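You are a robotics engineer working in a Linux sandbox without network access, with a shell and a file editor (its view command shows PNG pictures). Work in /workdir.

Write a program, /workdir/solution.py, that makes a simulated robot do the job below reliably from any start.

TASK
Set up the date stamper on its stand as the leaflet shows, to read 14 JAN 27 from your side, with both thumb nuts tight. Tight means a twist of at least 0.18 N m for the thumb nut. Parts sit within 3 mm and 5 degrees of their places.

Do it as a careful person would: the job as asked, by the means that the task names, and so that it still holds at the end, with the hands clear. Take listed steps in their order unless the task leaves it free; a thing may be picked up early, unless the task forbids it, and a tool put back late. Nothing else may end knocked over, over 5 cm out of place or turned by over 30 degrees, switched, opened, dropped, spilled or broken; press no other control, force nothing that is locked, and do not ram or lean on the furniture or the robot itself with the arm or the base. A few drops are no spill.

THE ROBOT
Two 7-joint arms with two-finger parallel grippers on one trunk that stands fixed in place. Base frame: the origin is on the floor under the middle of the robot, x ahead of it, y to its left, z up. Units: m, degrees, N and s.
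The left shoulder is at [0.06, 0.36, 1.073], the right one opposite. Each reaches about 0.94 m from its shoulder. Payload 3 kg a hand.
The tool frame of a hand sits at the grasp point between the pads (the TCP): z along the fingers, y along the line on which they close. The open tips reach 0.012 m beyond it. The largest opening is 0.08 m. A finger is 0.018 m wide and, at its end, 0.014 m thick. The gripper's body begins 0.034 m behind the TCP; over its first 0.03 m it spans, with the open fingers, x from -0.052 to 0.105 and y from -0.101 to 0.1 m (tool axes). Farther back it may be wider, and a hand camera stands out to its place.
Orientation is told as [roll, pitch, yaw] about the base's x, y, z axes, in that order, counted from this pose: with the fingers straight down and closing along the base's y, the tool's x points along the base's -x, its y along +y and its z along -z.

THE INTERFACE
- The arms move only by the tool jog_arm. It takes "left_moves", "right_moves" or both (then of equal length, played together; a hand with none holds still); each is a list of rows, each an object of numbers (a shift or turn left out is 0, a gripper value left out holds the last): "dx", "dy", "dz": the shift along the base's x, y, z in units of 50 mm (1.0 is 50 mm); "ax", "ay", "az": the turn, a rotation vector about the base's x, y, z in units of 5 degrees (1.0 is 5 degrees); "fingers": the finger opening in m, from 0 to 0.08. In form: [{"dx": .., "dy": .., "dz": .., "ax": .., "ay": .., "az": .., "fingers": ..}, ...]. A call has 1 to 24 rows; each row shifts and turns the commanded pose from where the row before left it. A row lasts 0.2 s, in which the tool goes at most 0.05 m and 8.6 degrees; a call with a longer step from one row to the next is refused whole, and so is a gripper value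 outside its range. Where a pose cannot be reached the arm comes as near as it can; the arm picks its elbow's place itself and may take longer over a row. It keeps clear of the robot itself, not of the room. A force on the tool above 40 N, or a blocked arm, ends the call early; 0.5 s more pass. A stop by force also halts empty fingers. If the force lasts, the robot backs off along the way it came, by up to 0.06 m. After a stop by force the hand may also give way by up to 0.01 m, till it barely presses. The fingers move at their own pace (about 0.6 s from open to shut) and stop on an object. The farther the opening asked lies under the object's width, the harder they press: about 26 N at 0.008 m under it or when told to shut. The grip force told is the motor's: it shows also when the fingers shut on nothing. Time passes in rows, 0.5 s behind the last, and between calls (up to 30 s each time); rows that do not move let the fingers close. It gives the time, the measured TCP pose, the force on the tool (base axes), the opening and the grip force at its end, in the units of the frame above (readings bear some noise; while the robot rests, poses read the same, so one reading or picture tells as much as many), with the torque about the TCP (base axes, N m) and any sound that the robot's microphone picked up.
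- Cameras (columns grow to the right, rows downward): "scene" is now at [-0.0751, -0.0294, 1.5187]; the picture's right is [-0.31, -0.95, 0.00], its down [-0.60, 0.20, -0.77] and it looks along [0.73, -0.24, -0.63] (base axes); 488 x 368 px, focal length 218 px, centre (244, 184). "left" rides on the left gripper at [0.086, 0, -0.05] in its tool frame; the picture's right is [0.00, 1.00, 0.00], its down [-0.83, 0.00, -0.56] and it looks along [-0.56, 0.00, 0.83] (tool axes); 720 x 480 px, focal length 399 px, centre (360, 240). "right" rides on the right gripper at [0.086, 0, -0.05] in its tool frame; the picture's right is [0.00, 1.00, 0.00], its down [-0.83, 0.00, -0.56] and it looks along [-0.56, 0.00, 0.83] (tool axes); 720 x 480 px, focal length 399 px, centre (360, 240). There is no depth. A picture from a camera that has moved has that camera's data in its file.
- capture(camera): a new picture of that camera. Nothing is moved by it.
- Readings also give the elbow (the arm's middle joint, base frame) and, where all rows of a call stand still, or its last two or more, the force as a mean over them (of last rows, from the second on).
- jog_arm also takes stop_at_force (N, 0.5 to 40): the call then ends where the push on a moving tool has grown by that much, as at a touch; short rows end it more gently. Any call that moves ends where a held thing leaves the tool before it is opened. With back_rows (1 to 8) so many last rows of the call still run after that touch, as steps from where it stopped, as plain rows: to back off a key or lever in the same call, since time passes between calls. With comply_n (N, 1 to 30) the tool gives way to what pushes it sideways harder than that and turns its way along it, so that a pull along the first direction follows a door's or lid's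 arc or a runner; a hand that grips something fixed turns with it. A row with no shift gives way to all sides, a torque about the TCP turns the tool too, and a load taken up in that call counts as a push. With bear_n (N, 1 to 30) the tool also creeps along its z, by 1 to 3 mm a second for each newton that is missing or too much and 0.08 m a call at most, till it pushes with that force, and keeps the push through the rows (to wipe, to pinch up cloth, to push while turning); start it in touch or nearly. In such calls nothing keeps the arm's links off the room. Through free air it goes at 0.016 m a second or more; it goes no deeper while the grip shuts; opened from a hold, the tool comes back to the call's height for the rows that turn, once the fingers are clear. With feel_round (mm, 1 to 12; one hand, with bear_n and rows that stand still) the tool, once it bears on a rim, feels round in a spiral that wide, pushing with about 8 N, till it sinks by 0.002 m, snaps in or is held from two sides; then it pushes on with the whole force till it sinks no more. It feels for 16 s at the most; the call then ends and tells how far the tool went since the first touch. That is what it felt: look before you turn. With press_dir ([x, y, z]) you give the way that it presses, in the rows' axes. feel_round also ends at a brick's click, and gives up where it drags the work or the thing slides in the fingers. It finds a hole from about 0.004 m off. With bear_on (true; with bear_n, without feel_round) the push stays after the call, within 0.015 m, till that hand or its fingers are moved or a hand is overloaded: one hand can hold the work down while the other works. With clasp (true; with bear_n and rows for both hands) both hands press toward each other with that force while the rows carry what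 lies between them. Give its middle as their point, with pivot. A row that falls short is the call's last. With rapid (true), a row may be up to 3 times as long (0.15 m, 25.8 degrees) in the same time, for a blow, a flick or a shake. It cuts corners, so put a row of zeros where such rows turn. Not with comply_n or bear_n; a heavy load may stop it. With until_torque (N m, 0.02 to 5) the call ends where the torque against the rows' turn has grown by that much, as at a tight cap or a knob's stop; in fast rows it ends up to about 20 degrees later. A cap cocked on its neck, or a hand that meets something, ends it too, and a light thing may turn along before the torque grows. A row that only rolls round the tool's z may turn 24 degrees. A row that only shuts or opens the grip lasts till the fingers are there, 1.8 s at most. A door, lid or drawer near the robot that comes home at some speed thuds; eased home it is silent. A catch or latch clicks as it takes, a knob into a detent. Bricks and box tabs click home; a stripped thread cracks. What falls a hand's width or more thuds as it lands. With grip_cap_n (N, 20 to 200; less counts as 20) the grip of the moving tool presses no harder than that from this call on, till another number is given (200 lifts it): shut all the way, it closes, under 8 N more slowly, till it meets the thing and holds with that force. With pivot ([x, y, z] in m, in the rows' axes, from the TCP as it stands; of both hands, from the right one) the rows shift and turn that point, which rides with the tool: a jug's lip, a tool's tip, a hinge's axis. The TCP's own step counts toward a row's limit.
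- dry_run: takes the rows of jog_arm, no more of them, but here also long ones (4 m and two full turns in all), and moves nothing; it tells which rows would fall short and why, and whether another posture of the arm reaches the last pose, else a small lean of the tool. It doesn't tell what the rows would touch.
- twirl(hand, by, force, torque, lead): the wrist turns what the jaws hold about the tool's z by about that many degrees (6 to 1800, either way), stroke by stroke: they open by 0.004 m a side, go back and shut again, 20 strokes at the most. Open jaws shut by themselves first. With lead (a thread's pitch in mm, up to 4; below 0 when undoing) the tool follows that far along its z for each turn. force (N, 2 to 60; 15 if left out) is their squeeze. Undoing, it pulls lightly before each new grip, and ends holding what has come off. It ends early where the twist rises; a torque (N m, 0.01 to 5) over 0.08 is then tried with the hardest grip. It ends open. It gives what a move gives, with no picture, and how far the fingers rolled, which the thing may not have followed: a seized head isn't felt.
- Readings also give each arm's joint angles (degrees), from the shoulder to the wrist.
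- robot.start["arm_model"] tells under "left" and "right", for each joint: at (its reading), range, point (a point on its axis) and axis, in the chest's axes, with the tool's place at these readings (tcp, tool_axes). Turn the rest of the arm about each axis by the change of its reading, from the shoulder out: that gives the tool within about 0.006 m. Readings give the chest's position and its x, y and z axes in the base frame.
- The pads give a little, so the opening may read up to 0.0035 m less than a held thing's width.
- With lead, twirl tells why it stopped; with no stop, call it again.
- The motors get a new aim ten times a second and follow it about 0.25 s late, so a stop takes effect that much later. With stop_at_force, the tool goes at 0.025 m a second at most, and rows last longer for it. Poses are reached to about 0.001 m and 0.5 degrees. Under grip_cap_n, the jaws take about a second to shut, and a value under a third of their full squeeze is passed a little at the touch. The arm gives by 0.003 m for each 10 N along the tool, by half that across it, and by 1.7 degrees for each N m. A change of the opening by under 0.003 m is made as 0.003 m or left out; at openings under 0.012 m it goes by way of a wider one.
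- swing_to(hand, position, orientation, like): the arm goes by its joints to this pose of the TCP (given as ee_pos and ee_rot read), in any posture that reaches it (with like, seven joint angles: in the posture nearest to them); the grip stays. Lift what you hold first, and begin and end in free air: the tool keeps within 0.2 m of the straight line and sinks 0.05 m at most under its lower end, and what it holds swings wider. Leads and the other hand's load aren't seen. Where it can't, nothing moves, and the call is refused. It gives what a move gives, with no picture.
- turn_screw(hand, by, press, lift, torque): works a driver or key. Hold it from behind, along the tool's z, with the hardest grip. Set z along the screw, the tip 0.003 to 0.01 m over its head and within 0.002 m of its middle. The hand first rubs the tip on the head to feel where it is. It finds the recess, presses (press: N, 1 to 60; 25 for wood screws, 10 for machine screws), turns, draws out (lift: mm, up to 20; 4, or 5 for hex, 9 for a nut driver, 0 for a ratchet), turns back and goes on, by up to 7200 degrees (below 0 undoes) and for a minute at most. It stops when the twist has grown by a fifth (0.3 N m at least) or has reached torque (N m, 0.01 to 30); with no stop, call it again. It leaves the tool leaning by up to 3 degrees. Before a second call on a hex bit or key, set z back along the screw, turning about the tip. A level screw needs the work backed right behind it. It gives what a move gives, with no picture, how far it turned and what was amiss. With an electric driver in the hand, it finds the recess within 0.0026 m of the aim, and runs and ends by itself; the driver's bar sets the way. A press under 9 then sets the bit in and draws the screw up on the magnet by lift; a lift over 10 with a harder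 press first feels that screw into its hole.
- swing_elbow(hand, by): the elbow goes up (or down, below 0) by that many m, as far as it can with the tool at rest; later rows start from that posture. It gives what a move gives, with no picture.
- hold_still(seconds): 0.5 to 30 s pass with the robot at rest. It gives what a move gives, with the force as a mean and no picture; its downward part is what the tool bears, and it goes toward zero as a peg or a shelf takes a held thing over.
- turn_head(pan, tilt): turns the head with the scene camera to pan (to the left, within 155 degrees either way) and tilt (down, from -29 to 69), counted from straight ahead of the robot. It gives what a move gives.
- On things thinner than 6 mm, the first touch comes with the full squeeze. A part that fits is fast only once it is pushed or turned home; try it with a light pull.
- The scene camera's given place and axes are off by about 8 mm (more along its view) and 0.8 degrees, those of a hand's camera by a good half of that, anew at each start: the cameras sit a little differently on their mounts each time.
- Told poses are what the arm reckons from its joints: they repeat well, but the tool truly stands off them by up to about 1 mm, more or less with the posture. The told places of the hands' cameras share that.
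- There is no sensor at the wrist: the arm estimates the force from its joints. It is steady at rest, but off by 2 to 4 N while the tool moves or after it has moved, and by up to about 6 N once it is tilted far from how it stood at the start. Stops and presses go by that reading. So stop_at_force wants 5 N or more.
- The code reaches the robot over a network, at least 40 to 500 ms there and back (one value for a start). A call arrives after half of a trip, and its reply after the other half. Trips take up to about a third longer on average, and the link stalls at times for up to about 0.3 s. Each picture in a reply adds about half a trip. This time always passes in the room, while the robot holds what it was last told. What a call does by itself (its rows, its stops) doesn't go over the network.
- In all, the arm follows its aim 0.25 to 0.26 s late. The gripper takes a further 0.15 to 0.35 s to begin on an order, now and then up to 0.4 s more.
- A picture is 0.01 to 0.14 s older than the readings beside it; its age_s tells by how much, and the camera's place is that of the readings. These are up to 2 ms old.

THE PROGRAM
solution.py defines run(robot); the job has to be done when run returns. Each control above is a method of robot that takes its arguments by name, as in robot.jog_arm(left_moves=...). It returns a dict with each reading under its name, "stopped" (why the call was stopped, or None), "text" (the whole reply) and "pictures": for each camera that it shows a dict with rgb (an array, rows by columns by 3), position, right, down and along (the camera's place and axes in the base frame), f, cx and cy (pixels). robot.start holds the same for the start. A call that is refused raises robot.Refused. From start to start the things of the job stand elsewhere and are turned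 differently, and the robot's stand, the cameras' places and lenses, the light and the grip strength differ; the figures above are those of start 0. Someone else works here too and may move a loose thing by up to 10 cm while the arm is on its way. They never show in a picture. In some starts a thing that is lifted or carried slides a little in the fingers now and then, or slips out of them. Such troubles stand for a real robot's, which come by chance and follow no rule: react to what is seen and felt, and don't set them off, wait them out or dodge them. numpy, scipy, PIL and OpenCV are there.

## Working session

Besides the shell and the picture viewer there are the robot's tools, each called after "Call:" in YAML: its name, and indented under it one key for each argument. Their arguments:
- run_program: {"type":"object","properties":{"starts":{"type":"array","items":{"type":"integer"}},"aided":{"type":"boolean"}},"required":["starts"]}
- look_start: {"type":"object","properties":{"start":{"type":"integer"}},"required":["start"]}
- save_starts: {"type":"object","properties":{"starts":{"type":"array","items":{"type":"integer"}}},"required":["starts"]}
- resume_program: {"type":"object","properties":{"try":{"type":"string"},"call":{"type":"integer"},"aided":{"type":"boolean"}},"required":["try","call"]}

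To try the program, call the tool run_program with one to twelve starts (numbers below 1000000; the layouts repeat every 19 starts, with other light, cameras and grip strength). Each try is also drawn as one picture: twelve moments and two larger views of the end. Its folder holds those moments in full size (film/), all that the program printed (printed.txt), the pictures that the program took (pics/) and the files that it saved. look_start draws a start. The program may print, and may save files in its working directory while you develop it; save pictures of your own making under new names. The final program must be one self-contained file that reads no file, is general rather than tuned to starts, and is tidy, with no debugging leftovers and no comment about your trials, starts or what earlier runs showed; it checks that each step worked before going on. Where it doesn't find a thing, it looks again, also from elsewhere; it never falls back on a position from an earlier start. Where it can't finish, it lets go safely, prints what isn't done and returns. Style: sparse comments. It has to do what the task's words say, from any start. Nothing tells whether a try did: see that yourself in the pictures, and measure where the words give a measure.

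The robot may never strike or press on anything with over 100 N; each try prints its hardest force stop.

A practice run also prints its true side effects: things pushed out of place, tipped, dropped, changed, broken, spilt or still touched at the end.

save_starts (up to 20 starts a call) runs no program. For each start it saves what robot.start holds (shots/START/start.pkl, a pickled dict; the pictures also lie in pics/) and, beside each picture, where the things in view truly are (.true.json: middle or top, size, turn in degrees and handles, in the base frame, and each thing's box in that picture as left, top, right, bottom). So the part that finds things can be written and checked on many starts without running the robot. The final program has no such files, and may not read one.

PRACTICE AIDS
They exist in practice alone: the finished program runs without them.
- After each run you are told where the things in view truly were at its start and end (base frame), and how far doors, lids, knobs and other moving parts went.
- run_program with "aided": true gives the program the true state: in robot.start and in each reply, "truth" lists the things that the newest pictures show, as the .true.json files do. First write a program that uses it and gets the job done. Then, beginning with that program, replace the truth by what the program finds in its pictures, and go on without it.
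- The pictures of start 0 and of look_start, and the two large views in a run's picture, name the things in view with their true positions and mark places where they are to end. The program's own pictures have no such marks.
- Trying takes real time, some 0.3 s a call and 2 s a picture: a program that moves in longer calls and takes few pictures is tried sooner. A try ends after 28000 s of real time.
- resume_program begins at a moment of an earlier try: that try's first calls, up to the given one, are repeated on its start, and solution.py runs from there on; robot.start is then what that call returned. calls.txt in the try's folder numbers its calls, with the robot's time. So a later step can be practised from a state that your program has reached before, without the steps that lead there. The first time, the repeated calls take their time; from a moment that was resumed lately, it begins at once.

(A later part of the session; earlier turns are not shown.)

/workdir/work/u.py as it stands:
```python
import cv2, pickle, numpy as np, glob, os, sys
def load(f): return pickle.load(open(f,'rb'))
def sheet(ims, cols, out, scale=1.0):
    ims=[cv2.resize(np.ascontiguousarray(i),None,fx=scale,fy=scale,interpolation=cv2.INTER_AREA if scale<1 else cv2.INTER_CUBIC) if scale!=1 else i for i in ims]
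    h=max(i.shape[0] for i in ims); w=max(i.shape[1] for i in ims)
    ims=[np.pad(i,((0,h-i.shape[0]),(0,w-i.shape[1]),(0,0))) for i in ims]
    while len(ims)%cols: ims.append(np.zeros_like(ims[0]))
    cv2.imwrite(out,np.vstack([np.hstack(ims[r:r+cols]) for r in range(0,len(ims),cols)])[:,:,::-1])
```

```bash
cd /workdir/work && cat src/a_geom.py src/b_parts.py
```

```text
"""Assembles the date stamper on its stand so that it reads 14 JAN 27 from the robot's side."""
import collections
import functools
import itertools

import cv2
import numpy as np
from scipy import ndimage
from scipy.spatial.transform import Rotation

MM = 0.001
UP = np.array([0.0, 0.0, 1.0])


# ---------------------------------------------------------------- poses

def turn(roll=0.0, pitch=0.0, yaw=0.0):
    a, b, c = np.radians([roll, pitch, yaw])
    ca, sa, cb, sb, cc, sc = np.cos(a), np.sin(a), np.cos(b), np.sin(b), np.cos(c), np.sin(c)
    return np.array([[cc * cb, cc * sb * sa - sc * ca, cc * sb * ca + sc * sa],
                     [sc * cb, sc * sb * sa + cc * ca, sc * sb * ca - cc * sa],
                     [-sb, cb * sa, cb * ca]])


def pose(p=(0, 0, 0), roll=0.0, pitch=0.0, yaw=0.0):
    T = np.eye(4)
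    T[:3, :3], T[:3, 3] = turn(roll, pitch, yaw), p
    return T


def inverse(T):
    out = np.eye(4)
    out[:3, :3], out[:3, 3] = T[:3, :3].T, -T[:3, :3].T @ T[:3, 3]
    return out


def apply(T, points):
    return np.asarray(points) @ T[:3, :3].T + T[:3, 3]


def shifted(T, by):
    out = T.copy()
    out[:3, 3] += by
    return out


def nudged(T, x, about=(0, 0, 0)):
    """T shifted by x[:3] mm and turned by x[3:] degrees about its own point `about`."""
    out = np.eye(4)
    out[:3, :3] = turn(*x[3:6]) @ T[:3, :3]
    out[:3, 3] = apply(T, about) + np.asarray(x[:3]) * MM - out[:3, :3] @ about
    return out


def wrap(angle, period=360.0):
    return (angle + period / 2) % period - period / 2


def heading(v):
    return np.degrees(np.arctan2(v[1], v[0]))


def tilt_of(T):
    return np.degrees(np.arccos(np.clip(T[2, 2], -1, 1)))


def angle_between(A, B):
    return np.degrees(np.arccos(np.clip((np.trace(A[:3, :3].T @ B[:3, :3]) - 1) / 2, -1, 1)))


def unit(v):
    return v / np.maximum(np.linalg.norm(v, axis=-1, keepdims=True), 1e-12)


# ---------------------------------------------------------------- shapes

def spread(a, b, step, ends=False):
    n = max(2, int(round(np.linalg.norm(np.subtract(b, a)) / step + 0.123)))
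    s = np.linspace(0, 1, n + 1) if ends else (np.arange(n) + 0.5) / n
    return np.asarray(a) + np.multiply.outer(s, np.subtract(b, a))


class Shape:
    """Boxes (x0, x1, y0, y1, z0, z1), turned solids (x, y, [(r, z), ...]) and marks on them, given in mm."""

    def __init__(self, boxes=(), lathes=(), rings=(), lines=(), step=2.0, plain=()):
        self.boxes = np.array([*boxes, *plain], float).reshape(-1, 3, 2) * MM
        self.cones = np.array([(x, y, *a, *b) for x, y, outline in lathes
                               for a, b in zip(outline, outline[1:])], float).reshape(-1, 6) * MM
        step *= MM
        edges = [self._box_edges(box, step) for box in self.boxes[:len(boxes)]]
        for a, b in np.array(lines, float).reshape(-1, 2, 3) * MM:
            points = spread(a, b, step)
            edges.append(np.c_[points, np.tile(unit(b - a), (len(points), 1))])
        for x, y, z, r in np.array(rings, float).reshape(-1, 4) * MM:
            a = spread(0, 2 * np.pi, min(0.35, step / r))
            c, s = np.cos(a), np.sin(a)
            edges.append(np.c_[x + r * c, y + r * s, z + 0 * a, -s, c, 0 * a])
        self.edges = np.vstack(edges + [np.zeros((0, 6))])
        self.flanks = np.array([(x, y, *rz, (r0 - r1) / (z1 - z0)) for x, y, r0, z0, r1, z1 in self.cones
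                                for rz in spread((r0, z0), (r1, z1), step)]).reshape(-1, 5)
        self.planes = np.array([self._box_planes(b) for b in self.boxes] + [self._cone_planes(c) for c in self.cones])
        self.skin = self.surface(5 * MM)
        self.middle = (self.skin.min(0) + self.skin.max(0)) / 2
        self.radius = np.linalg.norm(self.skin - self.middle, axis=1).max()

    def _box_edges(self, box, step):
        found = []
        for axis, i, j in itertools.product(range(3), (0, 1), (0, 1)):
            u, v = (axis + 1) % 3, (axis + 2) % 3
            ends = np.zeros((2, 3))
            ends[:, axis], ends[:, u], ends[:, v] = box[axis], box[u, i], box[v, j]
            points = spread(*ends, step)
            filled = 0
            for du, dv in itertools.product((-0.2 * MM, 0.2 * MM), repeat=2):
                q = (points + du * np.eye(3)[u] + dv * np.eye(3)[v])[:, None]
                filled = filled + ((q > self.boxes[..., 0]) & (q < self.boxes[..., 1])).all(2).any(1)
            points = points[filled % 2 == 1]
            found.append(np.c_[points, np.tile(np.eye(3)[axis], (len(points), 1))])
        return np.vstack(found)

    @staticmethod
    def _box_planes(box):
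        planes = np.r_[np.c_[-np.eye(3), box[:, 0]], np.c_[np.eye(3), -box[:, 1]]]
        return np.r_[planes, planes]

    @staticmethod
    def _cone_planes(cone):
        x, y, r0, z0, r1, z1 = cone
        a = np.arange(10) * np.pi / 5
        slope = 0.94 * (r0 - r1) / (z1 - z0)
        sides = np.c_[np.cos(a), np.sin(a), slope + 0 * a, -np.cos(a) * x - np.sin(a) * y - 0.94 * r0 - slope * z0]
        return np.r_[sides, [[0, 0, -1, z0], [0, 0, 1, -z1]]]

    def surface(self, step):
        points = []
        for box in self.boxes:
            grid = np.stack(np.meshgrid(*[spread(a, b, step, ends=True) for a, b in box]), -1).reshape(-1, 3)
            points.append(grid[np.isclose(grid[..., None], box).any((1, 2))])
        for x, y, r0, z0, r1, z1 in self.cones:
            corners = (0, z0), (r0, z0), (r1, z1), (0, z1)
            for r, z in np.vstack([spread(a, b, step, ends=True) for a, b in zip(corners, corners[1:])]):
                a = spread(0, 2 * np.pi, step / max(r, step))
                points.append(np.c_[x + r * np.cos(a), y + r * np.sin(a), z + 0 * a])
        return np.vstack(points)

    def cloud(self):
        return self.surface(1.4 * MM)

    def outline(self, eye):
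        """Points and directions of all edges, with the turned solids' contours as seen from eye."""
        x, y, r, z, slope = self.flanks.T
        cosine = (r + slope * (z - eye[2])) / np.maximum(np.hypot(eye[0] - x, eye[1] - y), 1e-6)
        parts = [self.edges]
        for side in (-1, 1):
            a = np.arctan2(eye[1] - y, eye[0] - x) + side * np.arccos(np.clip(cosine, -1, 1))
            points = np.c_[x + r * np.cos(a), y + r * np.sin(a), z]
            along = unit(np.cross(np.c_[np.cos(a), np.sin(a), slope], points - eye))
            parts.append(np.c_[points, along][abs(cosine) < 1])
        return np.vstack(parts)

    def hides(self, points, eye):
        """Which of the points this shape hides from eye, both in its own frame."""
        at_point = np.einsum('spk,nk->nsp', self.planes[..., :3], points, optimize=True) + self.planes[..., 3] + 0.06 * MM
        at_eye = self.planes[..., :3] @ eye + self.planes[..., 3] + 0.06 * MM
        cross = at_point / (at_point - at_eye + 1e-15)
        enter = np.where(at_point > 0, np.where(at_eye > 0, 2.0, cross), 0.0).max(2)
        leave = np.where(at_eye > 0, cross, 1.0).min(2)
        return (enter < leave).any(1)

    def distance(self, points):
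        """Rough distance of points, given in the shape's frame, from it."""
        return (np.einsum('spk,nk->nsp', self.planes[..., :3], points, optimize=True) + self.planes[..., 3]).max(2).min(1)



# ---------------------------------------------------------------- the things (sizes in mm, origin under the middle)

# Hue in degrees, saturation and brightness beside the table's, each as (from, to).
COLOURS = dict(red=((-14, 10), (0.15, 1), (0.1, 9)), orange=((13, 30), (0.22, 1), (0.1, 9)),
               blue=((-160, -120), (0.11, 1), (0.1, 9)), green=((85, 170), (0.08, 1), (0.08, 9)),
               brass=((37, 58), (0.17, 1), (0.06, 9)), wood=((22, 40), (0.08, 0.27), (0.2, 9)),
               black=((-999, 999), (-1, 0.1), (-1, 0.42)), dark=((-999, 999), (-1, 0.1), (-1, 0.62)),
               grey=((-999, 999), (-1, 0.08), (0.4, 9)))

LETTERING = """
...+##+...+####+.. ......+++..+++++..++++.+#+.. ..+###++.+#######+
..+####...#####+.. .....+###..#####+.+###+###.. .#######++#######+
.+#####..+#####+.. .....+###.+#####+.+###+###.. +#######++#######+
.+#####..+#####+.. .....+###.+#####+.+###+###.. +###+####....+###+
..+####..######+.. .....+###.+#####+.+#######.. +###+####....####.
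...+###.+######+.. .....+###.+######.+#######.. +###+###+...+###+.
...+###.+##+###+.. .....+###.+##+###.+#######.. .++++###+...+###+.
...+###++##+###+.. .....+###.+##+###.+#######.. ....+###+...####..
...+###+###+###+.. .+##++###+###+###++#######.. ...+###+...+###+..
...+###+###+###+.. .+##++###+###+###++#######.. ..+###+....+###...
...+###+###+####.. .+##++###+###+###++#######.. ..####.....####...
...+############+. .+##++###+#######++#######.. .+###+....+###+...
...+############+. .+#######+#######++##+####.. .####+++..+###+...
...+###+++++###+.. .+######++###++##++##++###.. +#######+.+###+...
...+###.....###+.. ..+#####.+###.+##++##++###.. +########.####....
...+##+.....+#++.. ...++++...+++..+++++++.+++.. +#######+.+##+....
...+###++######+.. ...######++#####++#####+.... ..+###+....+###+..
..+####+#######+.. ..+######+######++######+... .+######..+######.
.+#####+#######+.. ..+######+######++#######... .#######++#######+
.+#####+###++++... ..+###++++###++..+###+###... +###+###++###+###+
..+####+####+++... ..+###+...###+...+##++###... +###.+###+##+.+#+.
...+###+#######+.. ..+###++++###+...+###+###... +###.+###+###.....
...+###+#######+.. ..+######+#####+++######+... .++++###++######+.
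...+###+###+####.. ..+######+######++######+... ....+###++#######.
...+###++++++###.. ..+####+++######++###+###... ...+###+.+#######+
...+###++++++###+. ..+###+...###++..+###+###+.. ...###+..+##++###+
...+###+###++###+. ..+###....###+...+###+###+.. ..+###...+##+.###+
...+###+###++###.. ..+###....###+...+###+###+.. .+###+...+##+.###+
...+###+########.. ..+###....####++++###+###+.. .####+++++###+###+
...+###+#######+.. ..+###+...######++#######... +#######++#######.
...+###++######+.. ...###....######++######+... +#######+.+#####+.
...++++..++#++.... ...+#+....++#+++++++++++.... .+++++++...+++++..
"""


class Kind:
    """A sort of thing: its shape, where it bears its colour, and how it can rest (roll, pitch, period of its yaw)."""

    def __init__(self, shape, colour, rests=((0, 0, 180),), painted=None, word=None):
        self.shape, self.colour, self.ink = shape, colour, None
        self.rests = []
        for roll, pitch, period in rests:
            rest = pose(roll=roll, pitch=pitch)
            self.rests.append((shifted(rest, -UP * apply(rest, shape.skin)[:, 2].min()), period))
        painted = painted or shape
        skin = painted.skin[np.linspace(0, len(painted.skin) - 1, 60).astype(int)]
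        self.paint = skin + 1.5 * MM * unit(painted.middle - skin)
        if word is not None:
            rows = LETTERING.split()[word % 3::3][16 * (word // 3):][:16]
            ink = np.array([['.+#'.index(c) for c in row] for row in rows])
            row, column = np.indices(ink.shape).reshape(2, -1) + 0.5
            self.ink = ink.ravel()
            self.letters = np.c_[column - ink.shape[1] / 2, len(ink) / 2 - row, 31 + 0 * row] * MM


def both_ends(boxes):
    return [*boxes, *[(-b[1], -b[0], *b[2:]) for b in boxes]]


def border(x0, x1, y0, y1):
    corners = [(x0, y0, 0), (x1, y0, 0), (x1, y1, 0), (x0, y1, 0)]
    return list(zip(corners, corners[1:] + corners[:1]))


def type_block(half, colour, word):
    shape = Shape([(-half, half, -10.35, 10.35, 18.3, 31), (2 - half, half - 2, -7.87, 7.87, 2.3, 18.3)], step=1.5,
                  plain=[(2.7 - half, half - 2.7, -7.2, 7.2, 0, 2.3)])
    return Kind(shape, colour, [(0, 0, 180), (81, 0, 360), (0, 83, 360), (180, 0, 180)],
                Shape(plain=[(1 - half, half - 1, -9, 9, 8, 27)]), word)


STUDS = (-60, 60)
KNOB = (0, 0, [(10.7, 5.6), (7.9, 12), (7.9, 21.8), (15.2, 32.8), (15.9, 46), (14.5, 50.4), (8, 53.7)])

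STAND = Kind(Shape([(-94.4, 94.4, -39.65, 39.65, 4.5, 21.1)] + both_ends(
    [(52.5, 81.8, -25.9, 25.9, 21.1, 29), (52.5, 81.8, 21.85, 25.9, 29, 35), (52.5, 81.8, -25.9, -21.85, 29, 35),
     (76.7, 81.8, -21.85, 21.85, 29, 35)]), plain=[(-85, 85, -30, 30, 0, 4.5)], step=3), 'dark')
FRAME = Kind(Shape([(-75, 75, 8.35, 20, 0, 14), (-75, 75, -20, -8.35, 0, 14)] + both_ends(
    [(13.9, 20.1, -8.35, 8.35, 0, 14), (38.9, 75, -8.35, 8.35, 0, 14)]), [(x, 0, [(2.9, 14), (2.9, 44)]) for x in STUDS]),
    'grey', [(0, 0, 180), (90, 0, 360), (120, 0, 360)], Shape(plain=[(-75, 75, 12, 20, 6, 14), (-75, 75, -20, -12, 6, 14)]))
HANDLE = Kind(Shape([(-75, 75, -14, 14, 0, 5.6)], [KNOB], [(x, 0, 5.6, 3.35) for x in STUDS]),
              'wood', [(0, 0, 180), (87, 0, 360)], Shape(lathes=[KNOB]))
NUT = Kind(Shape([], [(0, 0, [(13, 4.3), (13, 12.4)]), (0, 0, [(6, 0), (6, 4.3)])],
                 [(0, 0, 12.4, 12.8), (0, 0, 4.3, 12.8), (0, 0, 12.4, 3.5), (0, 0, 0, 3.5)], step=1.5),
           'brass', [(0, 0, 1), (180, 0, 1), (90, 0, 360)])
DAY, MONTH, YEAR = type_block(10.82, 'red', 0), type_block(15.35, 'blue', 1), type_block(10.82, 'black', 2)
SPARES = [type_block(10.82, 'orange', 3), type_block(15.35, 'green', 4), type_block(10.82, 'grey', 5)]
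BOARD = Kind(Shape([(-85, 85, -57.5, 57.5, 0, 8)], step=5), 'wood')
LEAFLET = Kind(Shape(plain=[(-210, 210, 0, 300, -8, 0)], step=6, lines=[
    *border(-210, 210, 0, 300), *border(-201, 201, 8, 94), *border(19, 181, 11.5, 80), *border(35, 165, 28, 63)]),
    'dark', [(60.65, 0, 360)], Shape(plain=[(20, 180, 14, 24, 0, 0), (20, 180, 68, 78, 0, 0)]))
PAD = Shape(plain=[(-9, 9, -1, 14, -6, 11.5), (-12, 12, 9, 30, -36, -4), (-14, 14, 20, 45, -60, -22)])
```

```bash
cd /workdir/work && cat src/c_fit.py src/d_find.py
```

```text
# ---------------------------------------------------------------- pictures and edge fitting

TOOL_DOWN = pose(pitch=180)
CAMERA_MOUNT = pose((0.086, 0, -0.05), roll=-34.29, yaw=90)
MOUNT_SPREADS = [10, 10, 10, 0.45, 0.45, 0.45]


class View:
    """A hand camera's picture. All views share `mount` and `white`, so that calibrating corrects them all."""

    def __init__(self, picture, tool, opening, mount=CAMERA_MOUNT, white=None, held=()):
        self.rgb = np.asarray(picture['rgb'])
        self.image = cv2.GaussianBlur(self.rgb.astype(np.float32), (0, 0), 0.6)
        self.f = picture['f']
        self.centre = np.array([picture['cx'], picture['cy']]) - 0.5
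        self.size = np.array(self.rgb.shape[1::-1])
        self.tool, self.opening, self.mount, self.white, self.held = tool, opening, mount, white, list(held)
        self.colours = {}
        grey = self.rgb.mean(2).astype(np.float32)
        self.grain = max(0.5, 1.5 * float(np.median(abs(grey - cv2.blur(grey, (5, 5))))))

    @property
    def camera(self):
        return self.tool @ self.mount

    @property
    def eye(self):
        return self.camera[:3, 3]

    def pixels(self, seen):
        return self.centre + self.f * seen[..., :2] / np.maximum(seen[..., 2:], 1e-3)

    def project(self, points):
        return self.pixels(apply(inverse(self.camera), points))

    def scale(self, point):
        """Pixels to the millimetre at that point."""
        return self.f * MM / np.linalg.norm(point - self.eye)

    def inside(self, uv, margin=2):
        return ((uv >= margin) & (uv <= self.size - 1 - margin)).all(-1)

    def sample(self, uv, image=None):
        flat = uv.reshape(-1, *uv.shape[-2:]) if uv.ndim > 2 else uv[None]
        out = cv2.remap(self.image if image is None else image, flat.astype(np.float32), None, cv2.INTER_LINEAR,
                        borderMode=cv2.BORDER_REPLICATE)
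        return out.reshape(uv.shape[:-1] + out.shape[2:])

    def own_bodies(self):
        return [(shape, self.tool @ T) for shape, T in finger_bodies(self.opening) + self.held]

    def clear(self):
        """1 where the picture shows the room, 0 on the hand and its load."""
        mask = np.pad(np.ones(self.size[::-1] - 12, np.float32), 6)
        for shape, T in self.own_bodies():
            boxes = [list(itertools.product(*box)) for box in shape.boxes] if shape is PAD else [shape.skin]
            for points in boxes:
                cv2.fillConvexPoly(mask, cv2.convexHull(self.project(apply(T, points)).astype(np.int32)), 0)
        return mask

    def colour(self, name):
        if name not in self.colours:
            self.colours[name] = colour_match(self.image / self.white, name)
        return self.colours[name]

    def visible(self, points, bodies):
        eye = self.eye
        keep = self.inside(self.project(points))
        for shape, T in bodies:
            back = inverse(T)
            local, local_eye = apply(back, points), apply(back, eye)
            ray = unit(local - local_eye)
            near = keep & (np.linalg.norm(np.cross(ray, shape.middle - local_eye), axis=1) < shape.radius + MM)
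            if near.any():
                keep[near] = ~shape.hides(local[near], local_eye)
        return keep

    def edges(self, shape, T, others=()):
        edges = shape.outline(apply(inverse(T), self.eye))
        return Edges(self, edges[self.visible(apply(T, edges[:, :3]), [(shape, T), *others, *self.own_bodies()])])


class Edges:
    """Edge points of a body, and the edges that lie near them in a view."""

    def __init__(self, view, edges):
        self.view, self.points, self.along = view, edges[:, :3], edges[:, 3:]

    def search(self, to_camera, reach):
        view = self.view
        self.uv = view.pixels(apply(to_camera, self.points))
        along = unit(view.pixels(apply(to_camera, self.points + 0.1 * MM * self.along)) - self.uv)
        self.normal = along[:, ::-1] * (-1, 1)
        self.offsets = np.zeros((len(self.uv), 1))
        self.weights = np.zeros((len(self.uv), 1))
        if not len(self.uv):
            return self
        across = np.arange(-int(reach) - 2, int(reach) + 3.0)
        uv = (self.uv[:, None, None] + np.arange(-3, 4.0, 1.5)[:, None, None] * along[:, None, None]
              + across[:, None] * self.normal[:, None, None])
        profile = view.sample(uv).mean(1)
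        slope = np.linalg.norm(profile[:, 2:] - profile[:, :-2], axis=2) / (2 * np.sqrt(3))
        a, b, c = slope[:, :-2], slope[:, 1:-1], slope[:, 2:]
        self.offsets = across[2:-2] + np.clip(0.5 * (a - c) / np.minimum(a - 2 * b + c, -1e-6), -0.5, 0.5)
        strength = np.maximum(b - 0.3 * view.grain - 0.3, 0)
        self.weights = np.where((b >= a) & (b > c), strength / (strength + 1.5 + 0.02 * profile.mean(2)[:, 2:-2]), 0)
        return self

    def match(self, to_camera, width):
        """Per edge point: the distance in pixels from its likeliest picture edge, and that edge's weight."""
        moved = ((self.view.pixels(apply(to_camera, self.points)) - self.uv) * self.normal).sum(1)
        errors = moved[:, None] - self.offsets
        weights = self.weights * np.exp(-0.5 * (errors / width) ** 2)
        rows, best = np.arange(len(moved)), weights.argmax(1)
        return errors[rows, best], weights[rows, best]

    def jacobian(self, to_camera):
        """How the errors change with the twelve entries of to_camera."""
        seen = apply(to_camera, self.points)
        g = np.c_[self.normal, -(self.normal * seen[:, :2]).sum(1) / seen[:, 2]] * self.view.f / seen[:, 2:]
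        return (g[:, :, None] * np.c_[self.points, np.ones(len(seen))][:, None]).reshape(-1, 12)


def align(edge_sets, transforms, x, spreads, widths):
    """Moves x until the edges, placed in their cameras by transforms(x), lie on the pictures' edges.

    spreads tell how far each unknown is expected to lie from zero."""
    x = np.array(x, float)
    stiffness = 1 / np.square(spreads)
    for width in widths:
        for edges, T in zip(edge_sets, transforms(x)):
            edges.search(T, 2.5 * width + 1)
        for _ in range(3):
            now = np.array(transforms(x))
            change = np.array([np.array(transforms(x + 0.01 * e)) - now for e in np.eye(len(x))]) / 0.01
            H, g = np.diag(stiffness), stiffness * x
            for k, edges in enumerate(edge_sets):
                errors, weights = edges.match(now[k], width)
                J = edges.jacobian(now[k]) @ change[:, k, :3].reshape(-1, 12).T
                weights = weights / max(width, 1.0) ** 2
                H, g = H + (J.T * weights) @ J, g + J.T @ (weights * errors)
            x -= np.linalg.solve(H, g)
    return x



def finger_bodies(opening):
    return [(PAD, pose((0, opening / 2, 0))), (PAD, pose((0, -opening / 2, 0), yaw=180))]


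def pad_edges(views):
    """The outline of the dark finger pads, in the median of pictures taken with one opening."""
    first = views[0]
    picture = dict(rgb=np.median([v.rgb for v in views], 0), f=first.f, cx=first.centre[0] + 0.5, cy=first.centre[1] + 0.5)
    lines = [((10.01, 8.83, -4.7), (10.01, 8.83, 8)), ((9, 7.77, -5.68), (-6.3, 7.77, -5.68)),
             ((-7.29, 1, -5.68), (-7.29, 6.8, -5.68)), ((8, 2, 10.69), (8, 7.8, 10.69))]
    lines = np.array(lines) + (0, first.opening / 2 / MM, 0)
    outline = Shape(lines=np.r_[lines, lines * (1, -1, 1)], plain=[(0, 1, 0, 1, -200, -199)], step=0.6)
    return Edges(View(picture, np.eye(4), first.opening), outline.edges)


def seat_camera(pads):
    """Shift and turn of the camera on its mount (mm, degrees), told by where the pads show."""
    grey = pads.view.image.mean(2)
    dark = grey < 0.45 * np.median(grey)
    away = (ndimage.distance_transform_edt(dark) + ndimage.distance_transform_edt(~dark)).astype(np.float32)
    shifts = np.stack(np.meshgrid(*[np.arange(-n, n + 1, 2.0) for n in (20, 20, 36)]), -1).reshape(-1, 3)
    uv = pads.view.pixels(apply(inverse(CAMERA_MOUNT), pads.points[::3]) - shifts[:, None] * MM)
    misfit = np.where(pads.view.inside(uv), np.minimum(pads.view.sample(uv, away), 10), 6).mean(1)
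    x = np.r_[CAMERA_MOUNT[:3, :3] @ shifts[misfit.argmin()], 0, 0, 0]
    return align([pads], lambda x: [inverse(nudged(CAMERA_MOUNT, x))], x, MOUNT_SPREADS, (4, 3, 2, 1))


# ---------------------------------------------------------------- finding things

CELL, BORDER = 0.002, 120
SURE, LIKELY = 0.5, 0.36
FLAT = (4, 4, 0.02, 0.02, 0.02, 6)
ASKEW = (4, 4, 4, 8, 8, 8)


class Body:
    def __init__(self, kind, T, score=1.0):
        self.kind, self.T, self.score = kind, T, score

    @property
    def middle(self):
        return apply(self.T, self.kind.shape.middle)

    @property
    def solid(self):
        return self.kind.shape, self.T


def colour_match(rgb, name):
    """How well colours, given in parts of the table's, agree with a named colour: 0 to 1."""
    r, g, b = np.moveaxis(rgb, -1, 0)
    u, v = (2 * r - g - b) / 6 ** 0.5, (g - b) / 2 ** 0.5
    values = np.degrees(np.arctan2(v, u)), np.hypot(u, v) / (r + g + b + 0.06), (r + g + b) / 3
    match = 1
    for value, (low, high), soft in zip(values, COLOURS[name], (6, 0.05, 0.16)):
        match = match * np.clip(0.5 + np.minimum(value - low, high - value) / soft, 0, 1)
    return match.astype(np.float32)


class Sweep:
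    """What the views agree on at any height over a patch of the table, as maps with rows along x."""

    def __init__(self, views, low, high):
        self.low = np.array(low, float)
        self.size = np.ceil((np.array(high) - low) / CELL).astype(int)
        self.points = self.low + np.moveaxis(np.indices(self.size), 0, -1) * CELL
        self.views, self.cache = views, {}
        self.nearness = [(0.09 / (np.square(self.points - v.eye[:2]).sum(2) + 0.06)).astype(np.float32) ** 3 for v in views]

    def warp(self, view, image, z, fine=1):
        step, corner = CELL / fine, self.low - CELL * (fine - 1) / (2 * fine)
        lens = np.array([[view.f, 0, view.centre[0]], [0, view.f, view.centre[1]], [0, 0, 1]])
        H = lens @ inverse(view.camera)[:3] @ np.array([[0, step, corner[0]], [step, 0, corner[1]], [0, 0, z], [0, 0, 1]])
        return cv2.warpPerspective(image, H, tuple(self.size[::-1] * fine), flags=cv2.INTER_LINEAR | cv2.WARP_INVERSE_MAP)

    def edge_maps(self, view, z):
        image = self.warp(view, view.image, z, fine=2)
        gx, gy = [cv2.Sobel(image, -1, 1 - k, k, scale=1 / 8) for k in (1, 0)]
        third = np.full((1, 3), 1 / 3)
        xx, yy, xy, light = [cv2.transform(a, third) for a in (gx * gx, gy * gy, gx * gy, image)]
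        scale = xx + yy + (0.6 + 0.3 * view.grain + 0.025 * light) ** 2
        maps = cv2.GaussianBlur(cv2.merge([(yy - xx) / scale, -2 * xy / scale]), (0, 0), 0.9)
        return cv2.resize(maps, tuple(self.size[::-1]), interpolation=cv2.INTER_AREA)

    def level(self, name, z):
        """Maps of a colour, or for 'edges' of the cosine and sine of twice their direction."""
        step = CELL if name == 'edges' else 3 * CELL
        key = name, round(z / step)
        if key not in self.cache:
            z, total, weight = key[1] * step, 0, 0.03
            for view, nearness in zip(self.views, self.nearness):
                trust = self.warp(view, view.clear, z) * nearness
                maps = self.edge_maps(view, z) if name == 'edges' else self.warp(view, view.colour(name), z)[..., None]
                total, weight = total + np.moveaxis(maps, 2, 0) * trust, weight + trust
            self.cache[key] = np.pad(total / weight, ((0, 0), (BORDER, BORDER), (BORDER, BORDER)))
        return self.cache[key]

    def gather(self, name, points, weights):
        total = np.zeros(self.size, np.float32)
        for (i, j), z, factors in zip(np.round(points[:, :2] / CELL).astype(int) + BORDER, points[:, 2], weights):
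            for image, factor in zip(self.level(name, z), factors):
                cv2.scaleAdd(image[i:i + self.size[0], j:j + self.size[1]], float(factor), total, total)
        return total / len(points)

    def guesses(self, kind, rest, yaws, z, allowed, count):
        """The likeliest poses of a thing that rests at height z."""
        shape, above = kind.shape, apply(inverse(rest), 9 * UP)
        edges = shape.outline(above)
        edges = edges[~shape.hides(edges[:, :3], above) & (abs(edges[:, 3:] @ rest[2, :3]) < 0.3)
                      & (apply(rest, edges[:, :3])[:, 2] < 0.09)]
        edges = edges[np.linspace(0, len(edges) - 1, min(len(edges), 110)).astype(int)]
        centred = shifted(rest, (*-apply(rest, edges[:, :3].mean(0))[:2], z))
        best, best_yaw = np.zeros(self.size, np.float32), np.zeros(self.size)
        for yaw in yaws:
            T = pose(yaw=yaw) @ centred
            angle = 2 * np.arctan2(edges[:, 3:] @ T[1, :3], edges[:, 3:] @ T[0, :3])
            score = self.gather('edges', apply(T, edges[:, :3]), np.c_[np.cos(angle), np.sin(angle)])
            score *= np.minimum(2 * self.gather(kind.colour, apply(T, kind.paint[::3]), np.ones((20, 1))), 1)
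            best_yaw[score > best] = yaw
            np.maximum(best, score, out=best)
        best *= allowed
        peaks = np.argwhere((best == ndimage.maximum_filter(best, 7)) & (best > max(0.02, 0.4 * best.max())))
        peaks = sorted(map(tuple, peaks), key=lambda p: -best[p])[:count]
        return [(best[p], pose((*self.points[p], 0), yaw=best_yaw[p]) @ centred) for p in peaks]


def views_of(body, views, most=4):
    seeing = [v for v in views if v.inside(v.project(body.middle), -v.f * body.kind.shape.radius)]
    return sorted(seeing, key=lambda v: np.linalg.norm(v.eye - body.middle) + (not v.visible(body.middle[None], v.own_bodies())[0]))[:most]


def fitted(body, views, others, spreads=FLAT, slack=3.0, axes=np.eye(4)):
    """The body, moved onto its edges in the views and scored. It may begin about `slack` mm off."""
    shape, T = body.solid
    views = views_of(body, views)
    sets = [e for e in (v.edges(shape, T, others) for v in views) if len(e.points) > 8]
    if not sets:
        return Body(body.kind, T, 0.0)
    cameras, start = [inverse(e.view.camera) @ axes for e in sets], inverse(axes) @ T
    widths = np.geomspace(max(1.5, slack * sets[0].view.scale(body.middle)), 1, 5)
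    x = align(sets, lambda x: cameras @ nudged(start, x, shape.middle), np.zeros(6), spreads, widths)
    return scored(Body(body.kind, axes @ nudged(start, x, shape.middle)), views, others)


def scored(body, views, others):
    """Scores a body by the share of its edges that show, and by its colour."""
    edges, colours = [[0]], [[0]]
    for view in views:
        T, width = inverse(view.camera) @ body.T, max(1.2, 0.5 * view.scale(body.middle))
        edges.append(view.edges(*body.solid, others).search(T, 3 * width).match(T, width)[1])
        paint = apply(body.T, body.kind.paint)
        paint = paint[view.visible(paint, [*others, *view.own_bodies()])]
        if len(paint):
            colours.append(view.sample(view.project(paint), view.colour(body.kind.colour)))
    edges, colours = np.concatenate(edges), np.concatenate(colours)
    body.score = edges.sum() / (len(edges) + 10) * (min(1.0, colours.mean() / 0.5) if len(colours) > 10 else 1)
    return body


def legibility(body, views, others):
    """Correlation of what shows on top of a block with the lettering that it should bear."""
    points, found, weights = apply(body.T, body.kind.letters), [0], [1e-3]
    for view in views_of(body, views):
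        keep = view.visible(points, [*others, *view.own_bodies()])
        facing = unit(view.eye - points[0]) @ body.T[:3, 2]
        if keep.mean() > 0.7 and facing > 0.25:
            found.append(np.corrcoef(view.sample(view.project(points[keep])).min(1), body.kind.ink[keep])[0, 1])
            weights.append(facing ** 2)
    return np.average(np.nan_to_num(found), weights=weights)


def read(body, views, others):
    """Turns a standing block the way that its lettering runs, and lowers its score where that reads wrong."""
    if body.kind.ink is None or tilt_of(body.T) > 45:
        return body
    turned = [Body(body.kind, body.T @ pose(yaw=a)) for a in (0, 90, 180, 270)]
    best = max(turned, key=lambda b: legibility(b, views, others))
    best = fitted(best, views, others, slack=0.7)
    best.score *= np.clip((legibility(best, views, others) - 0.3) / 0.4, 0, 1)
    return best
```

```bash
cd /workdir/work && cat src/e_scene.py src/f_plan.py; cat lib.py t3.py
```

```text
# ---------------------------------------------------------------- the scene

KINDS = {'leaflet': LEAFLET, 'stand': STAND, 'board': BOARD, 'frame': FRAME, 'handle': HANDLE, 'day': DAY, 'month': MONTH,
         'first nut': NUT, 'second nut': NUT, 'spare day': SPARES[0], 'spare month': SPARES[1], 'year': YEAR,
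         'spare year': SPARES[2]}
WORKPLACE = np.array([(0.5, -0.84), (1.02, 0.2)])


class Relief:
    """The height of the table and the things on it, cell by cell."""
    LOW, SIZE = np.array([0.2, -1.1]), (520, 780)
    POINTS = LOW + np.moveaxis(np.indices(SIZE), 0, -1) * CELL

    def __init__(self, table, solids, margin=0.0, clutter=None):
        self.z = np.full(self.SIZE, table, np.float32)
        if clutter is not None:
            self.z[clutter] += 45 * MM
        # To the left lies another workplace, which is kept clear of.
        self.z += (self.POINTS[..., 1] > 0.14) * np.clip(1.8 * (self.POINTS[..., 0] - 0.79), 0.02, 0.27)
        for shape, T in solids:
            points = apply(T, shape.cloud)
            np.maximum.at(self.z, self.cells(points), points[:, 2].astype(np.float32))
        self.z = grown(self.z, margin)

    @classmethod
    def cells(cls, points):
        return tuple(np.clip(((points[..., k] - cls.LOW[k]) / CELL + 0.5).astype(np.int32), 0, cls.SIZE[k] - 1) for k in (0, 1))

    def gap(self, points):
        return (points[..., 2] - self.z[self.cells(points)]).min(-1)


def grown(image, margin):
    size = 2 * int(round(margin / CELL)) + 1
    return cv2.dilate(image.astype(np.float32), cv2.getStructuringElement(cv2.MORPH_ELLIPSE, (size, size)))


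class Scene:
    def __init__(self):
        self.table, self.front = 0.73, 0.0
        self.bodies = {}
        self.clutter = np.zeros(Relief.SIZE, bool)

    def solids(self, *without):
        return [body.solid for name, body in self.bodies.items() if name not in without]

    def relief(self, margin, *without, cautious=False):
        return Relief(self.table, self.solids(*without), margin, self.clutter if cautious else None)

    def confirm(self, name, views, slack=3.0):
        """Corrects a thing's pose if it shows about where it is believed to be."""
        others = self.solids(name)
        body = read(fitted(self.bodies[name], views, others, slack=slack), views, others)
        if body.score >= LIKELY:
            self.bodies[name] = body
        return body.score >= LIKELY

    def search(self, name, sweep, plainly=False):
        """Looks for a thing all over the sweep: plainly standing on the table, or in any way that it can rest."""
        kind, others, views = KINDS[name], self.solids(name), sweep.views
        ground = Relief(self.table, others).z[Relief.cells(sweep.points)]
        levels = [self.table] + [T[2, 3] + shape.boxes[0, 2, 1] for shape, T in others
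                                 if shape in (BOARD.shape, STAND.shape, FRAME.shape) and kind.shape.radius < 0.09]
        best = Body(kind, np.eye(4), 0.0)
        for (rest, period), z in list(itertools.product(kind.rests, levels))[:1 if plainly else None]:
            allowed = grown(abs(ground - z) < 2 * MM, 4 * MM) * (sweep.points[..., 0] > self.front)
            if not allowed.any() or best.score > SURE:
                continue
            yaws = np.arange(-120, -60, 1.5) if kind is LEAFLET else np.arange(0, period, min(12, 0.17 / kind.shape.radius))
            for _, T in sweep.guesses(kind, rest, yaws, z, allowed, 8):
                body = fitted(Body(kind, T), views, others, slack=8 if kind is LEAFLET else 3)
                if body.score > 0.6 * LIKELY and not plainly:
                    askew = fitted(body, views, others, ASKEW, slack=2)
                    body = read(askew if askew.score > body.score + 0.1 else body, views, others)
                if body.score > best.score and not self.overlaps(body, name):
                    best = body
        self.bodies.pop(name, None)
        if best.score >= LIKELY:
            self.bodies[name] = best
        return name in self.bodies

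    def overlaps(self, body, name):
        points = apply(body.T, np.r_[body.kind.shape.skin, body.kind.paint])
        return any(shape.distance(apply(inverse(T), points)).min() < -2.5 * MM for shape, T in self.solids(name))

    def find_front(self, sweep):
        across = sweep.level('edges', self.table)[0, BORDER:-BORDER, BORDER:-BORDER].mean(1)
        self.front = sweep.low[0] + CELL * across[:int(0.17 / CELL)].argmin()

    def find_clutter(self, sweep):
        """Marks what has not the table's colour and is none of the known things."""
        plain = sweep.level('grey', self.table)[0, BORDER:-BORDER, BORDER:-BORDER] > 0.2
        self.clutter[Relief.cells(sweep.points)] = ndimage.binary_opening(~plain, iterations=3)
        self.clutter &= (self.relief(14 * MM).z < self.table + MM) & (Relief.POINTS[..., 0] > self.front + 0.01)

    def free_spots(self, name, shoulders, count=4):
        """Roomy places on the table, well within reach, to put a thing down."""
        points = Relief.POINTS
        free = (self.relief(0, name, cautious=True).z < self.table + MM) & (points[..., 0] > self.front + 0.01)
        free &= points[..., 1] > WORKPLACE[0, 1] + 0.08
        room = ndimage.distance_transform_edt(free) * CELL
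        merit = np.minimum(room, KINDS[name].shape.radius + 0.03)
        merit -= 0.02 * np.linalg.norm(points - self.bodies[name].middle[:2], axis=2)
        merit[room < 0.025] = -1
        for shoulder in shoulders:
            merit[np.linalg.norm(points - shoulder[:2], axis=2) > (0.74 if shoulder[1] < 0 else 0.84)] = -1
        spots = []
        while len(spots) < count and merit.max() > -1:
            spots.append(points[np.unravel_index(merit.argmax(), merit.shape)])
            merit[np.linalg.norm(points - spots[-1], axis=2) < 0.06] = -1
        return spots


def calibrate(scene, views, pads, x):
    """Fits the camera's seat, the table's height and the things' places to all views at once."""
    names = [name for name in scene.bodies if name != 'leaflet']
    sets = [(k, view.edges(*scene.bodies[name].solid, scene.solids(name)))
            for k, name in enumerate(names) for view in views_of(scene.bodies[name], views, 5)]
    sets = [(k, edges) for k, edges in sets if len(edges.points) > 8]

    def places(x):
        return [nudged(scene.bodies[name].T, (dx, dy, x[6], 0, 0, yaw)) for name, (dx, dy, yaw) in zip(names, x[7:].reshape(-1, 3))]

    def transforms(x):
        camera, bodies = inverse(nudged(CAMERA_MOUNT, x)), places(x)
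        return [camera] + [camera @ inverse(edges.view.tool) @ bodies[k] for k, edges in sets]

    x = align([pads] + [edges for _, edges in sets], transforms, np.r_[x, np.zeros(1 + 3 * len(names))],
              MOUNT_SPREADS + [5] + [3] * 3 * len(names), (3, 2, 1.5, 1, 1))
    for name, T in zip(names, places(x)):
        scene.bodies[name].T = T
    scene.table += x[6] * MM
    return nudged(CAMERA_MOUNT, x)


def table_colour(views, table):
    grid = np.stack(np.meshgrid(np.arange(0.6, 0.8, 0.01), np.arange(-0.75, 0.1, 0.01), [table]), -1).reshape(-1, 3)
    colours = np.vstack([v.sample(v.project(grid[v.visible(grid, v.own_bodies())])) for v in views])
    light = colours.mean(1, keepdims=True) + 1
    return np.median(colours / light, 0) * np.median(light)


# ---------------------------------------------------------------- planning grasps

FINGER = Shape(plain=[(-9.5, 9.5, 0, 15, -6, 12), (-10, 10, 3, 21, -14, -6), (-11, 11, 6, 29, -34, -14)]).surface(6 * MM)
PALM = Shape(plain=[(-24, 24, -103, 103, -46, -34), (-33, 33, -103, 103, -80, -46), (-54, -33, -16, 16, -82, -42),
                    (66, 111, -21, 21, -77, -38)]).surface(7 * MM)
PALM = PALM[(PALM[:, 2] > -0.076) & ((abs(PALM[:, 1]) < 0.102) | (PALM[:, 2] > -0.05))]
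BALL = unit(np.array([p for p in itertools.product((-1, 0, 1), repeat=3) if p[2] < 0], float))
ANGLES, STEPS = np.arange(0, 360, 5), np.arange(-6, 7)
LEAST_GAP = 5 * MM


class Arm:
    """What an arm can reach, and how far its hand stays from things."""

    def __init__(self, side):
        self.side, self.sign = side, 1 if side == 'left' else -1
        self.shoulder = np.array([0.06, 0.36 * self.sign, 1.073])
        self.refused = []

    def wrist(self, tools):
        z = tools[..., :3, 2]
        behind = tools[..., :3, 3] - 0.207 * z
        inward = self.shoulder - behind
        return behind + 0.088 * unit(inward - (inward * z).sum(-1, keepdims=True) * z)

    def twist(self, tools):
        """About how far the last joint stands from the middle of its range."""
        inward = self.wrist(tools) - tools[..., :3, 3]
        return wrap(heading([(inward * tools[..., :3, k]).sum(-1) for k in (0, 1)]) + 45 * self.sign)

    def angles(self, tool):
        """The tool's lean from straight down as a rotation vector, and its yaw within the range of the last joint."""
        lean = unit(np.cross(-UP, tool[:3, 2])) * (180 - tilt_of(tool))
        rough = heading(tool[:3, 3] - self.shoulder) - 45 * self.sign + self.twist(tool)
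        yaw = heading(Rotation.from_rotvec(-lean, degrees=True).apply(tool[:3, 1])) - 90
        return np.r_[lean, rough + wrap(yaw - rough)]

    def strain(self, tools):
        """0 where a pose is easily reached, growing toward the arm's limits and endless beyond."""
        stretch, off = np.linalg.norm(self.wrist(tools) - self.shoulder, axis=-1), abs(self.twist(tools))
        strain = np.maximum(stretch - 0.695, 0) / 0.006 + np.maximum(off - 135, 0) / 8
        strain[(stretch > 0.717) | (off > 157)] = np.inf
        for T in self.refused:
            strain[(abs(tools[:, :3, :3] - T[:3, :3]).max((1, 2)) < 0.13) & (abs(tools[:, :3, 3] - T[:3, 3]).max(1) < 0.03)] = np.inf
        return strain

    def gaps(self, tools, opening, reliefs, load=np.zeros((0, 3))):
        """For each relief and pose of the tool, by how much the hand and its load pass over."""
        finger = FINGER + (0, opening / 2, 0)
        points = np.r_[PALM, finger, finger * (1, -1, 1), load].astype(np.float32)
        gaps = []
        for some in np.array_split(tools.astype(np.float32), len(tools) // 300 + 1):
            placed = points @ some[:, :3, :3].transpose(0, 2, 1) + some[:, None, :3, 3]
            placed = np.concatenate([placed, self.wrist(some)[:, None] + 0.07 * BALL], 1, dtype=np.float32)
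            cells = Relief.cells(placed)
            gaps.append([(placed[..., 2] - relief.z[cells]).min(-1) for relief in reliefs])
        return np.concatenate(gaps, 1)

    def path(self, start, end, step=0.045, turn_step=8.0):
        """Poses from start (left out) to end, turning the way that the wrist allows."""
        a, b = [np.r_[T[:3, 3], self.angles(T)] for T in (start, end)]
        count = max(np.linalg.norm((b - a)[:3]) / step, 1.15 * np.linalg.norm((b - a)[3:]) / turn_step, 1)
        poses = []
        for x in np.linspace(a, b, int(np.ceil(count)) + 1)[1:]:
            T = pose(x[:3], yaw=x[6]) @ TOOL_DOWN
            T[:3, :3] = Rotation.from_rotvec(x[3:6], degrees=True).as_matrix() @ T[:3, :3]
            poses.append(T)
        return poses


class Grasps:
    """Poses of the tool in a thing's frame: all round each axis on which the fingers may close.

    An axis is (the pads' middle in mm, roll, yaw, width in mm, cost of assembling with it held from straight above)."""

    def __init__(self, setback, axes):
        rows = [(pose(np.multiply(middle, MM), roll=roll, yaw=yaw) @ TOOL_DOWN @ pose(yaw=flip) @ pose(pitch=angle)
                 @ pose((0, 0, -setback * MM)), width * MM, np.inf if angle else cost)
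                for middle, roll, yaw, width, cost in axes for flip in (0, 180) for angle in ANGLES]
        self.poses, self.widths, self.final = map(np.array, zip(*rows))

    def costs(self, arm, places, reliefs):
        """The cost of each grasp on the thing at each of the places."""
        tools = np.array(places)[:, None] @ self.poses
        costs = np.full(tools.shape[:2], np.inf)
        usable = (tools[..., 2, 2] < -0.4) & (abs(tools[..., 2, 1]) < 0.2)
        if usable.any():
            costs[usable] = arm.strain(tools[usable]) + np.degrees(np.arccos(np.clip(-tools[usable][:, 2, 2], -1, 1))) / 15
        for width in np.unique(self.widths):
            chosen = np.isfinite(costs) & (self.widths == width)
            if chosen.any():
                tight, wide = arm.gaps(tools[chosen], width + 2 * LEAST_GAP, reliefs)
                costs[chosen] += np.where(tight > 1.2 * MM, 2 * (wide < 0) + np.clip(1 - tight / 0.005, 0, 1), np.inf)
        return costs

    def turned(self, steps):
        """For each grasp, the one that lies so many steps farther round its axis."""
        return np.roll(np.arange(len(self.poses)).reshape(-1, len(ANGLES)), -steps, 1).ravel()


def block_grasps(length):
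    return Grasps(7.4, [((0, 0, 24.6), 0, 0, 20.7, 0), ((0, 0, 24.6), 0, 90, length, np.inf),
                        ((0, 0, 18), 0, 0, 20.7, np.inf), ((0, 0, 15.5), 90, 0, 31, np.inf)])


GRASPS = {
    FRAME: Grasps(8, [((x, 0, 7), 0, 0, 40, abs(x) / 10) for x in (0, -15, 15, -30, 30)]),
    DAY: block_grasps(21.6), MONTH: block_grasps(30.7), YEAR: block_grasps(21.6),
    HANDLE: Grasps(5, [((0, 0, 40), 0, yaw, 31.6, abs(yaw - 90) / 45) for yaw in range(0, 180, 10)]),
    NUT: Grasps(9.1, [((0, 0, 8.4), 0, yaw, 26, 0) for yaw in range(0, 180, 15)] + [((0, 0, 6.2), 90, 0, 12.4, np.inf)])}


Move = collections.namedtuple('Move', 'cost arm grasp width place tool seat')


def resting_places(scene, name, arms, rests, relief):
    shape, places = KINDS[name].shape, []
    spots = scene.free_spots(name, [arm.shoulder for arm in arms])
    for spot, (rest, period), half in itertools.product(spots, rests, (0, 180)):
        if period == 360 or not half:
            rest = rest @ pose(yaw=half)
            rest = shifted(rest, (*-apply(rest, shape.middle)[:2], 0))
            places += [pose((*spot, scene.table), yaw=yaw) @ rest for yaw in range(0, 360, 30)]
    skins = [apply(T, shape.skin) for T in places]
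    return [T for T, skin in zip(places, skins) if relief.gap(skin) > -MM and skin[:, 0].min() > scene.front]


def plan_move(scene, name, base, seats, main, helper):
    """The next move that brings a part to one of its seats, by way of other places on the table where it must."""
    body = scene.bodies[name]
    grasps = GRASPS[body.kind]
    reliefs = scene.relief(2 * MM, name), scene.relief(8 * MM, name, cautious=True)
    goals = [base.T @ seat for seat in seats]
    here = {arm: grasps.costs(arm, [body.T], reliefs)[0] for arm in (main, helper)}
    there = grasps.costs(main, goals, reliefs) + grasps.final
    total = here[main] + there
    if np.isfinite(total).any():
        k, g = np.unravel_index(total.argmin(), total.shape)
        return Move(total.min(), main, grasps.poses[g], grasps.widths[g], goals[k], goals[k] @ grasps.poses[g], seats[k])
    turned = np.array([grasps.turned(steps) for steps in STEPS])
    for rests in body.kind.rests[:1], body.kind.rests:
        moves = []
        for arm in main, helper:
            places = resting_places(scene, name, {main, arm}, rests, reliefs[1]) if np.isfinite(here[arm]).any() else []
            if not places:
                continue
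            taking = grasps.costs(main, places, reliefs)
            # A thing that is let go off its rest settles by itself: onto its side from far, onto its foot from near.
            limits = [6 if 45 < tilt_of(T) < 135 and body.kind.ink is not None else 2 for T in places]
            settling = np.where(abs(STEPS[:, None]) <= limits, 2 * abs(STEPS[:, None]), np.inf)
            onward = there.min(0)
            for giver in main, main, arm:
                leaving = taking if giver is main else grasps.costs(giver, places, reliefs) + 3
                via = leaving[:, turned].swapaxes(0, 1) + (settling + (taking + onward).min(1) + 10)[..., None]
                onward = np.minimum(onward, via.min((0, 1)))
            total = via + here[arm]
            steps, k, g = np.unravel_index(total.argmin(), total.shape)
            tool = places[k] @ grasps.poses[turned[steps, g]]
            moves.append(Move(total.min(), arm, grasps.poses[g], grasps.widths[g], places[k], tool, None))
        if any(np.isfinite(move.cost) for move in moves):
            return min(moves, key=lambda move: move.cost)
    return None
from u import *
import time
for f in sorted(glob.glob('/workdir/work/src/*.py')): exec(compile(open(f).read(),f,'exec'))
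np.set_printoptions(precision=2,suppress=True,linewidth=170)
def mkview(d,mount,white=None):
    T=np.eye(4); T[:3,:3]=d['R']; T[:3,3]=d['p']
    return View(d['pic'],T,d.get('w',0.08),mount,white)
def draw(view,sets,s=3,gain=1,flip=True,size=500):
    uv=np.vstack([e.uv for e in sets])
    lo=np.maximum(uv.min(0)-10,0).astype(int); hi=np.minimum(uv.max(0)+10,view.size).astype(int)
    s=min(s,size/(hi-lo).max())
    im=np.clip(cv2.resize(view.rgb[lo[1]:hi[1],lo[0]:hi[0]].astype(np.uint8),None,fx=s,fy=s,interpolation=cv2.INTER_CUBIC)*float(gain),0,255).astype(np.uint8)
    for e in sets:
        w=(e.weights*np.exp(-0.5*e.offsets**2)).max(1)
        for p,wi in zip(e.uv,w):
            q=((p-lo+0.5)*s-0.5)*16
            cv2.circle(im,(int(q[0]),int(q[1])),14,(0,255,0) if wi>0.25 else (255,0,255),-1,cv2.LINE_AA,4)
    return im[::-1,::-1] if flip else im
def truth_of(s):
    out=[]
    for f in glob.glob(f'/workdir/shots/{s%19}/pics/*.true.json'):
        import json
        j=json.load(open(f)); j=j['things'] if isinstance(j,dict) and 'things' in j else j
        for t in j:
            if not any(o['name']==t['name'] and o['centre']==t['centre'] for o in out): out.append(t)
    return out

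def table_white(V):
    g=np.stack(np.meshgrid(np.arange(.6,.8,.01),np.arange(-.75,0.1,.01),[.73]),-1).reshape(-1,3)
    W=np.vstack([v.sample(v.project(g[v.visible(g,v.own_bodies())])) for v in V]); b=W.mean(1,keepdims=True)+1
    return (np.median(W/b,0)*np.median(b)).astype(np.float32)
from lib import *
import re
rows=open('layouts.txt').read().split('--- ')[1:]
LEAF={2:(.838,-.3095),4:(.824,-.2576),13:(.839,-.374)}
def scene_of(s):
    sc=Scene(); sc.front=0.6 if s==12 else 0.55; seen=set()
    for l in rows[s].split('\n')[1:]:
        m=re.match(r'\s+([a-z ]+) (\[.*?\]) (\[.*?\]) (\S+) (\d+)',l)
        if not m: continue
        n,c,sz,yaw,tilt=m[1],eval(m[2]),eval(m[3]),float(m[4]),int(m[5])
        n={'stamp stand':'stand','type frame':'frame','stamp handle':'handle','type board':'board','thumb nut':'first nut'}.get(n,n.replace(' block',''))
        if n in sc.bodies: n='second nut' if 'nut' in n else 'spare '+n
        if n in KINDS: sc.bodies[n]=Body(KINDS[n],pose((c[0],c[1],0.738 if c[2]==0.753 else 0.73),yaw=yaw))
    if os.path.exists(f'scene{s}.pkl'):
        sc.table,sc.front,B,sc.clutter=load(f'scene{s}.pkl'); sc.bodies={n:Body(KINDS[n],T) for n,T in B.items()}
    else:
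        t=[t for t in truth_of(s) if 'leaflet' in t['name'] and t['centre'][1]<0]
        if t: t=t[0]; sc.bodies['leaflet']=Body(LEAFLET,pose((t['centre'][0]-0.0965,t['centre'][1],0.73),yaw=t['yaw'])@LEAFLET.rests[0][0])
        else: sc.bodies['leaflet']=Body(LEAFLET,pose((0.835,-0.31,0.73),yaw=-90)@LEAFLET.rests[0][0])
    return sc
R,L=Arm('right'),Arm('left')
if __name__=='__main__':
  print(len(PALM),len(FINGER))
  for s in range(19):
    sc=scene_of(s); out=[]; t=time.time()
    for name in SEATS:
        base=sc.bodies[SEATS[name][0]]
        if base.T[1,0]>0: base.T=base.T@pose(yaw=180)
        for k in range(4):
            m=plan_move(sc,name,base,seats_of(name),R,L)
            if m is None: out.append(name+' NONE'); sc.bodies[name].T=base.T@seats_of(name)[0]; break
            tool=sc.bodies[name].T@m.grasp; sc.bodies[name].T=m.place
            if m.seat is not None: break
            out.append(f'{name} {m.arm.side} c{m.cost:.0f} lean {180-tilt_of(tool):.0f} yaw {m.arm.angles(tool)[3]:.0f} -> {m.place[:2,3]} rest {tilt_of(m.place):.0f} lean {180-tilt_of(m.tool):.0f};')
    print(s,f'{time.time()-t:.1f}s',*out)
```

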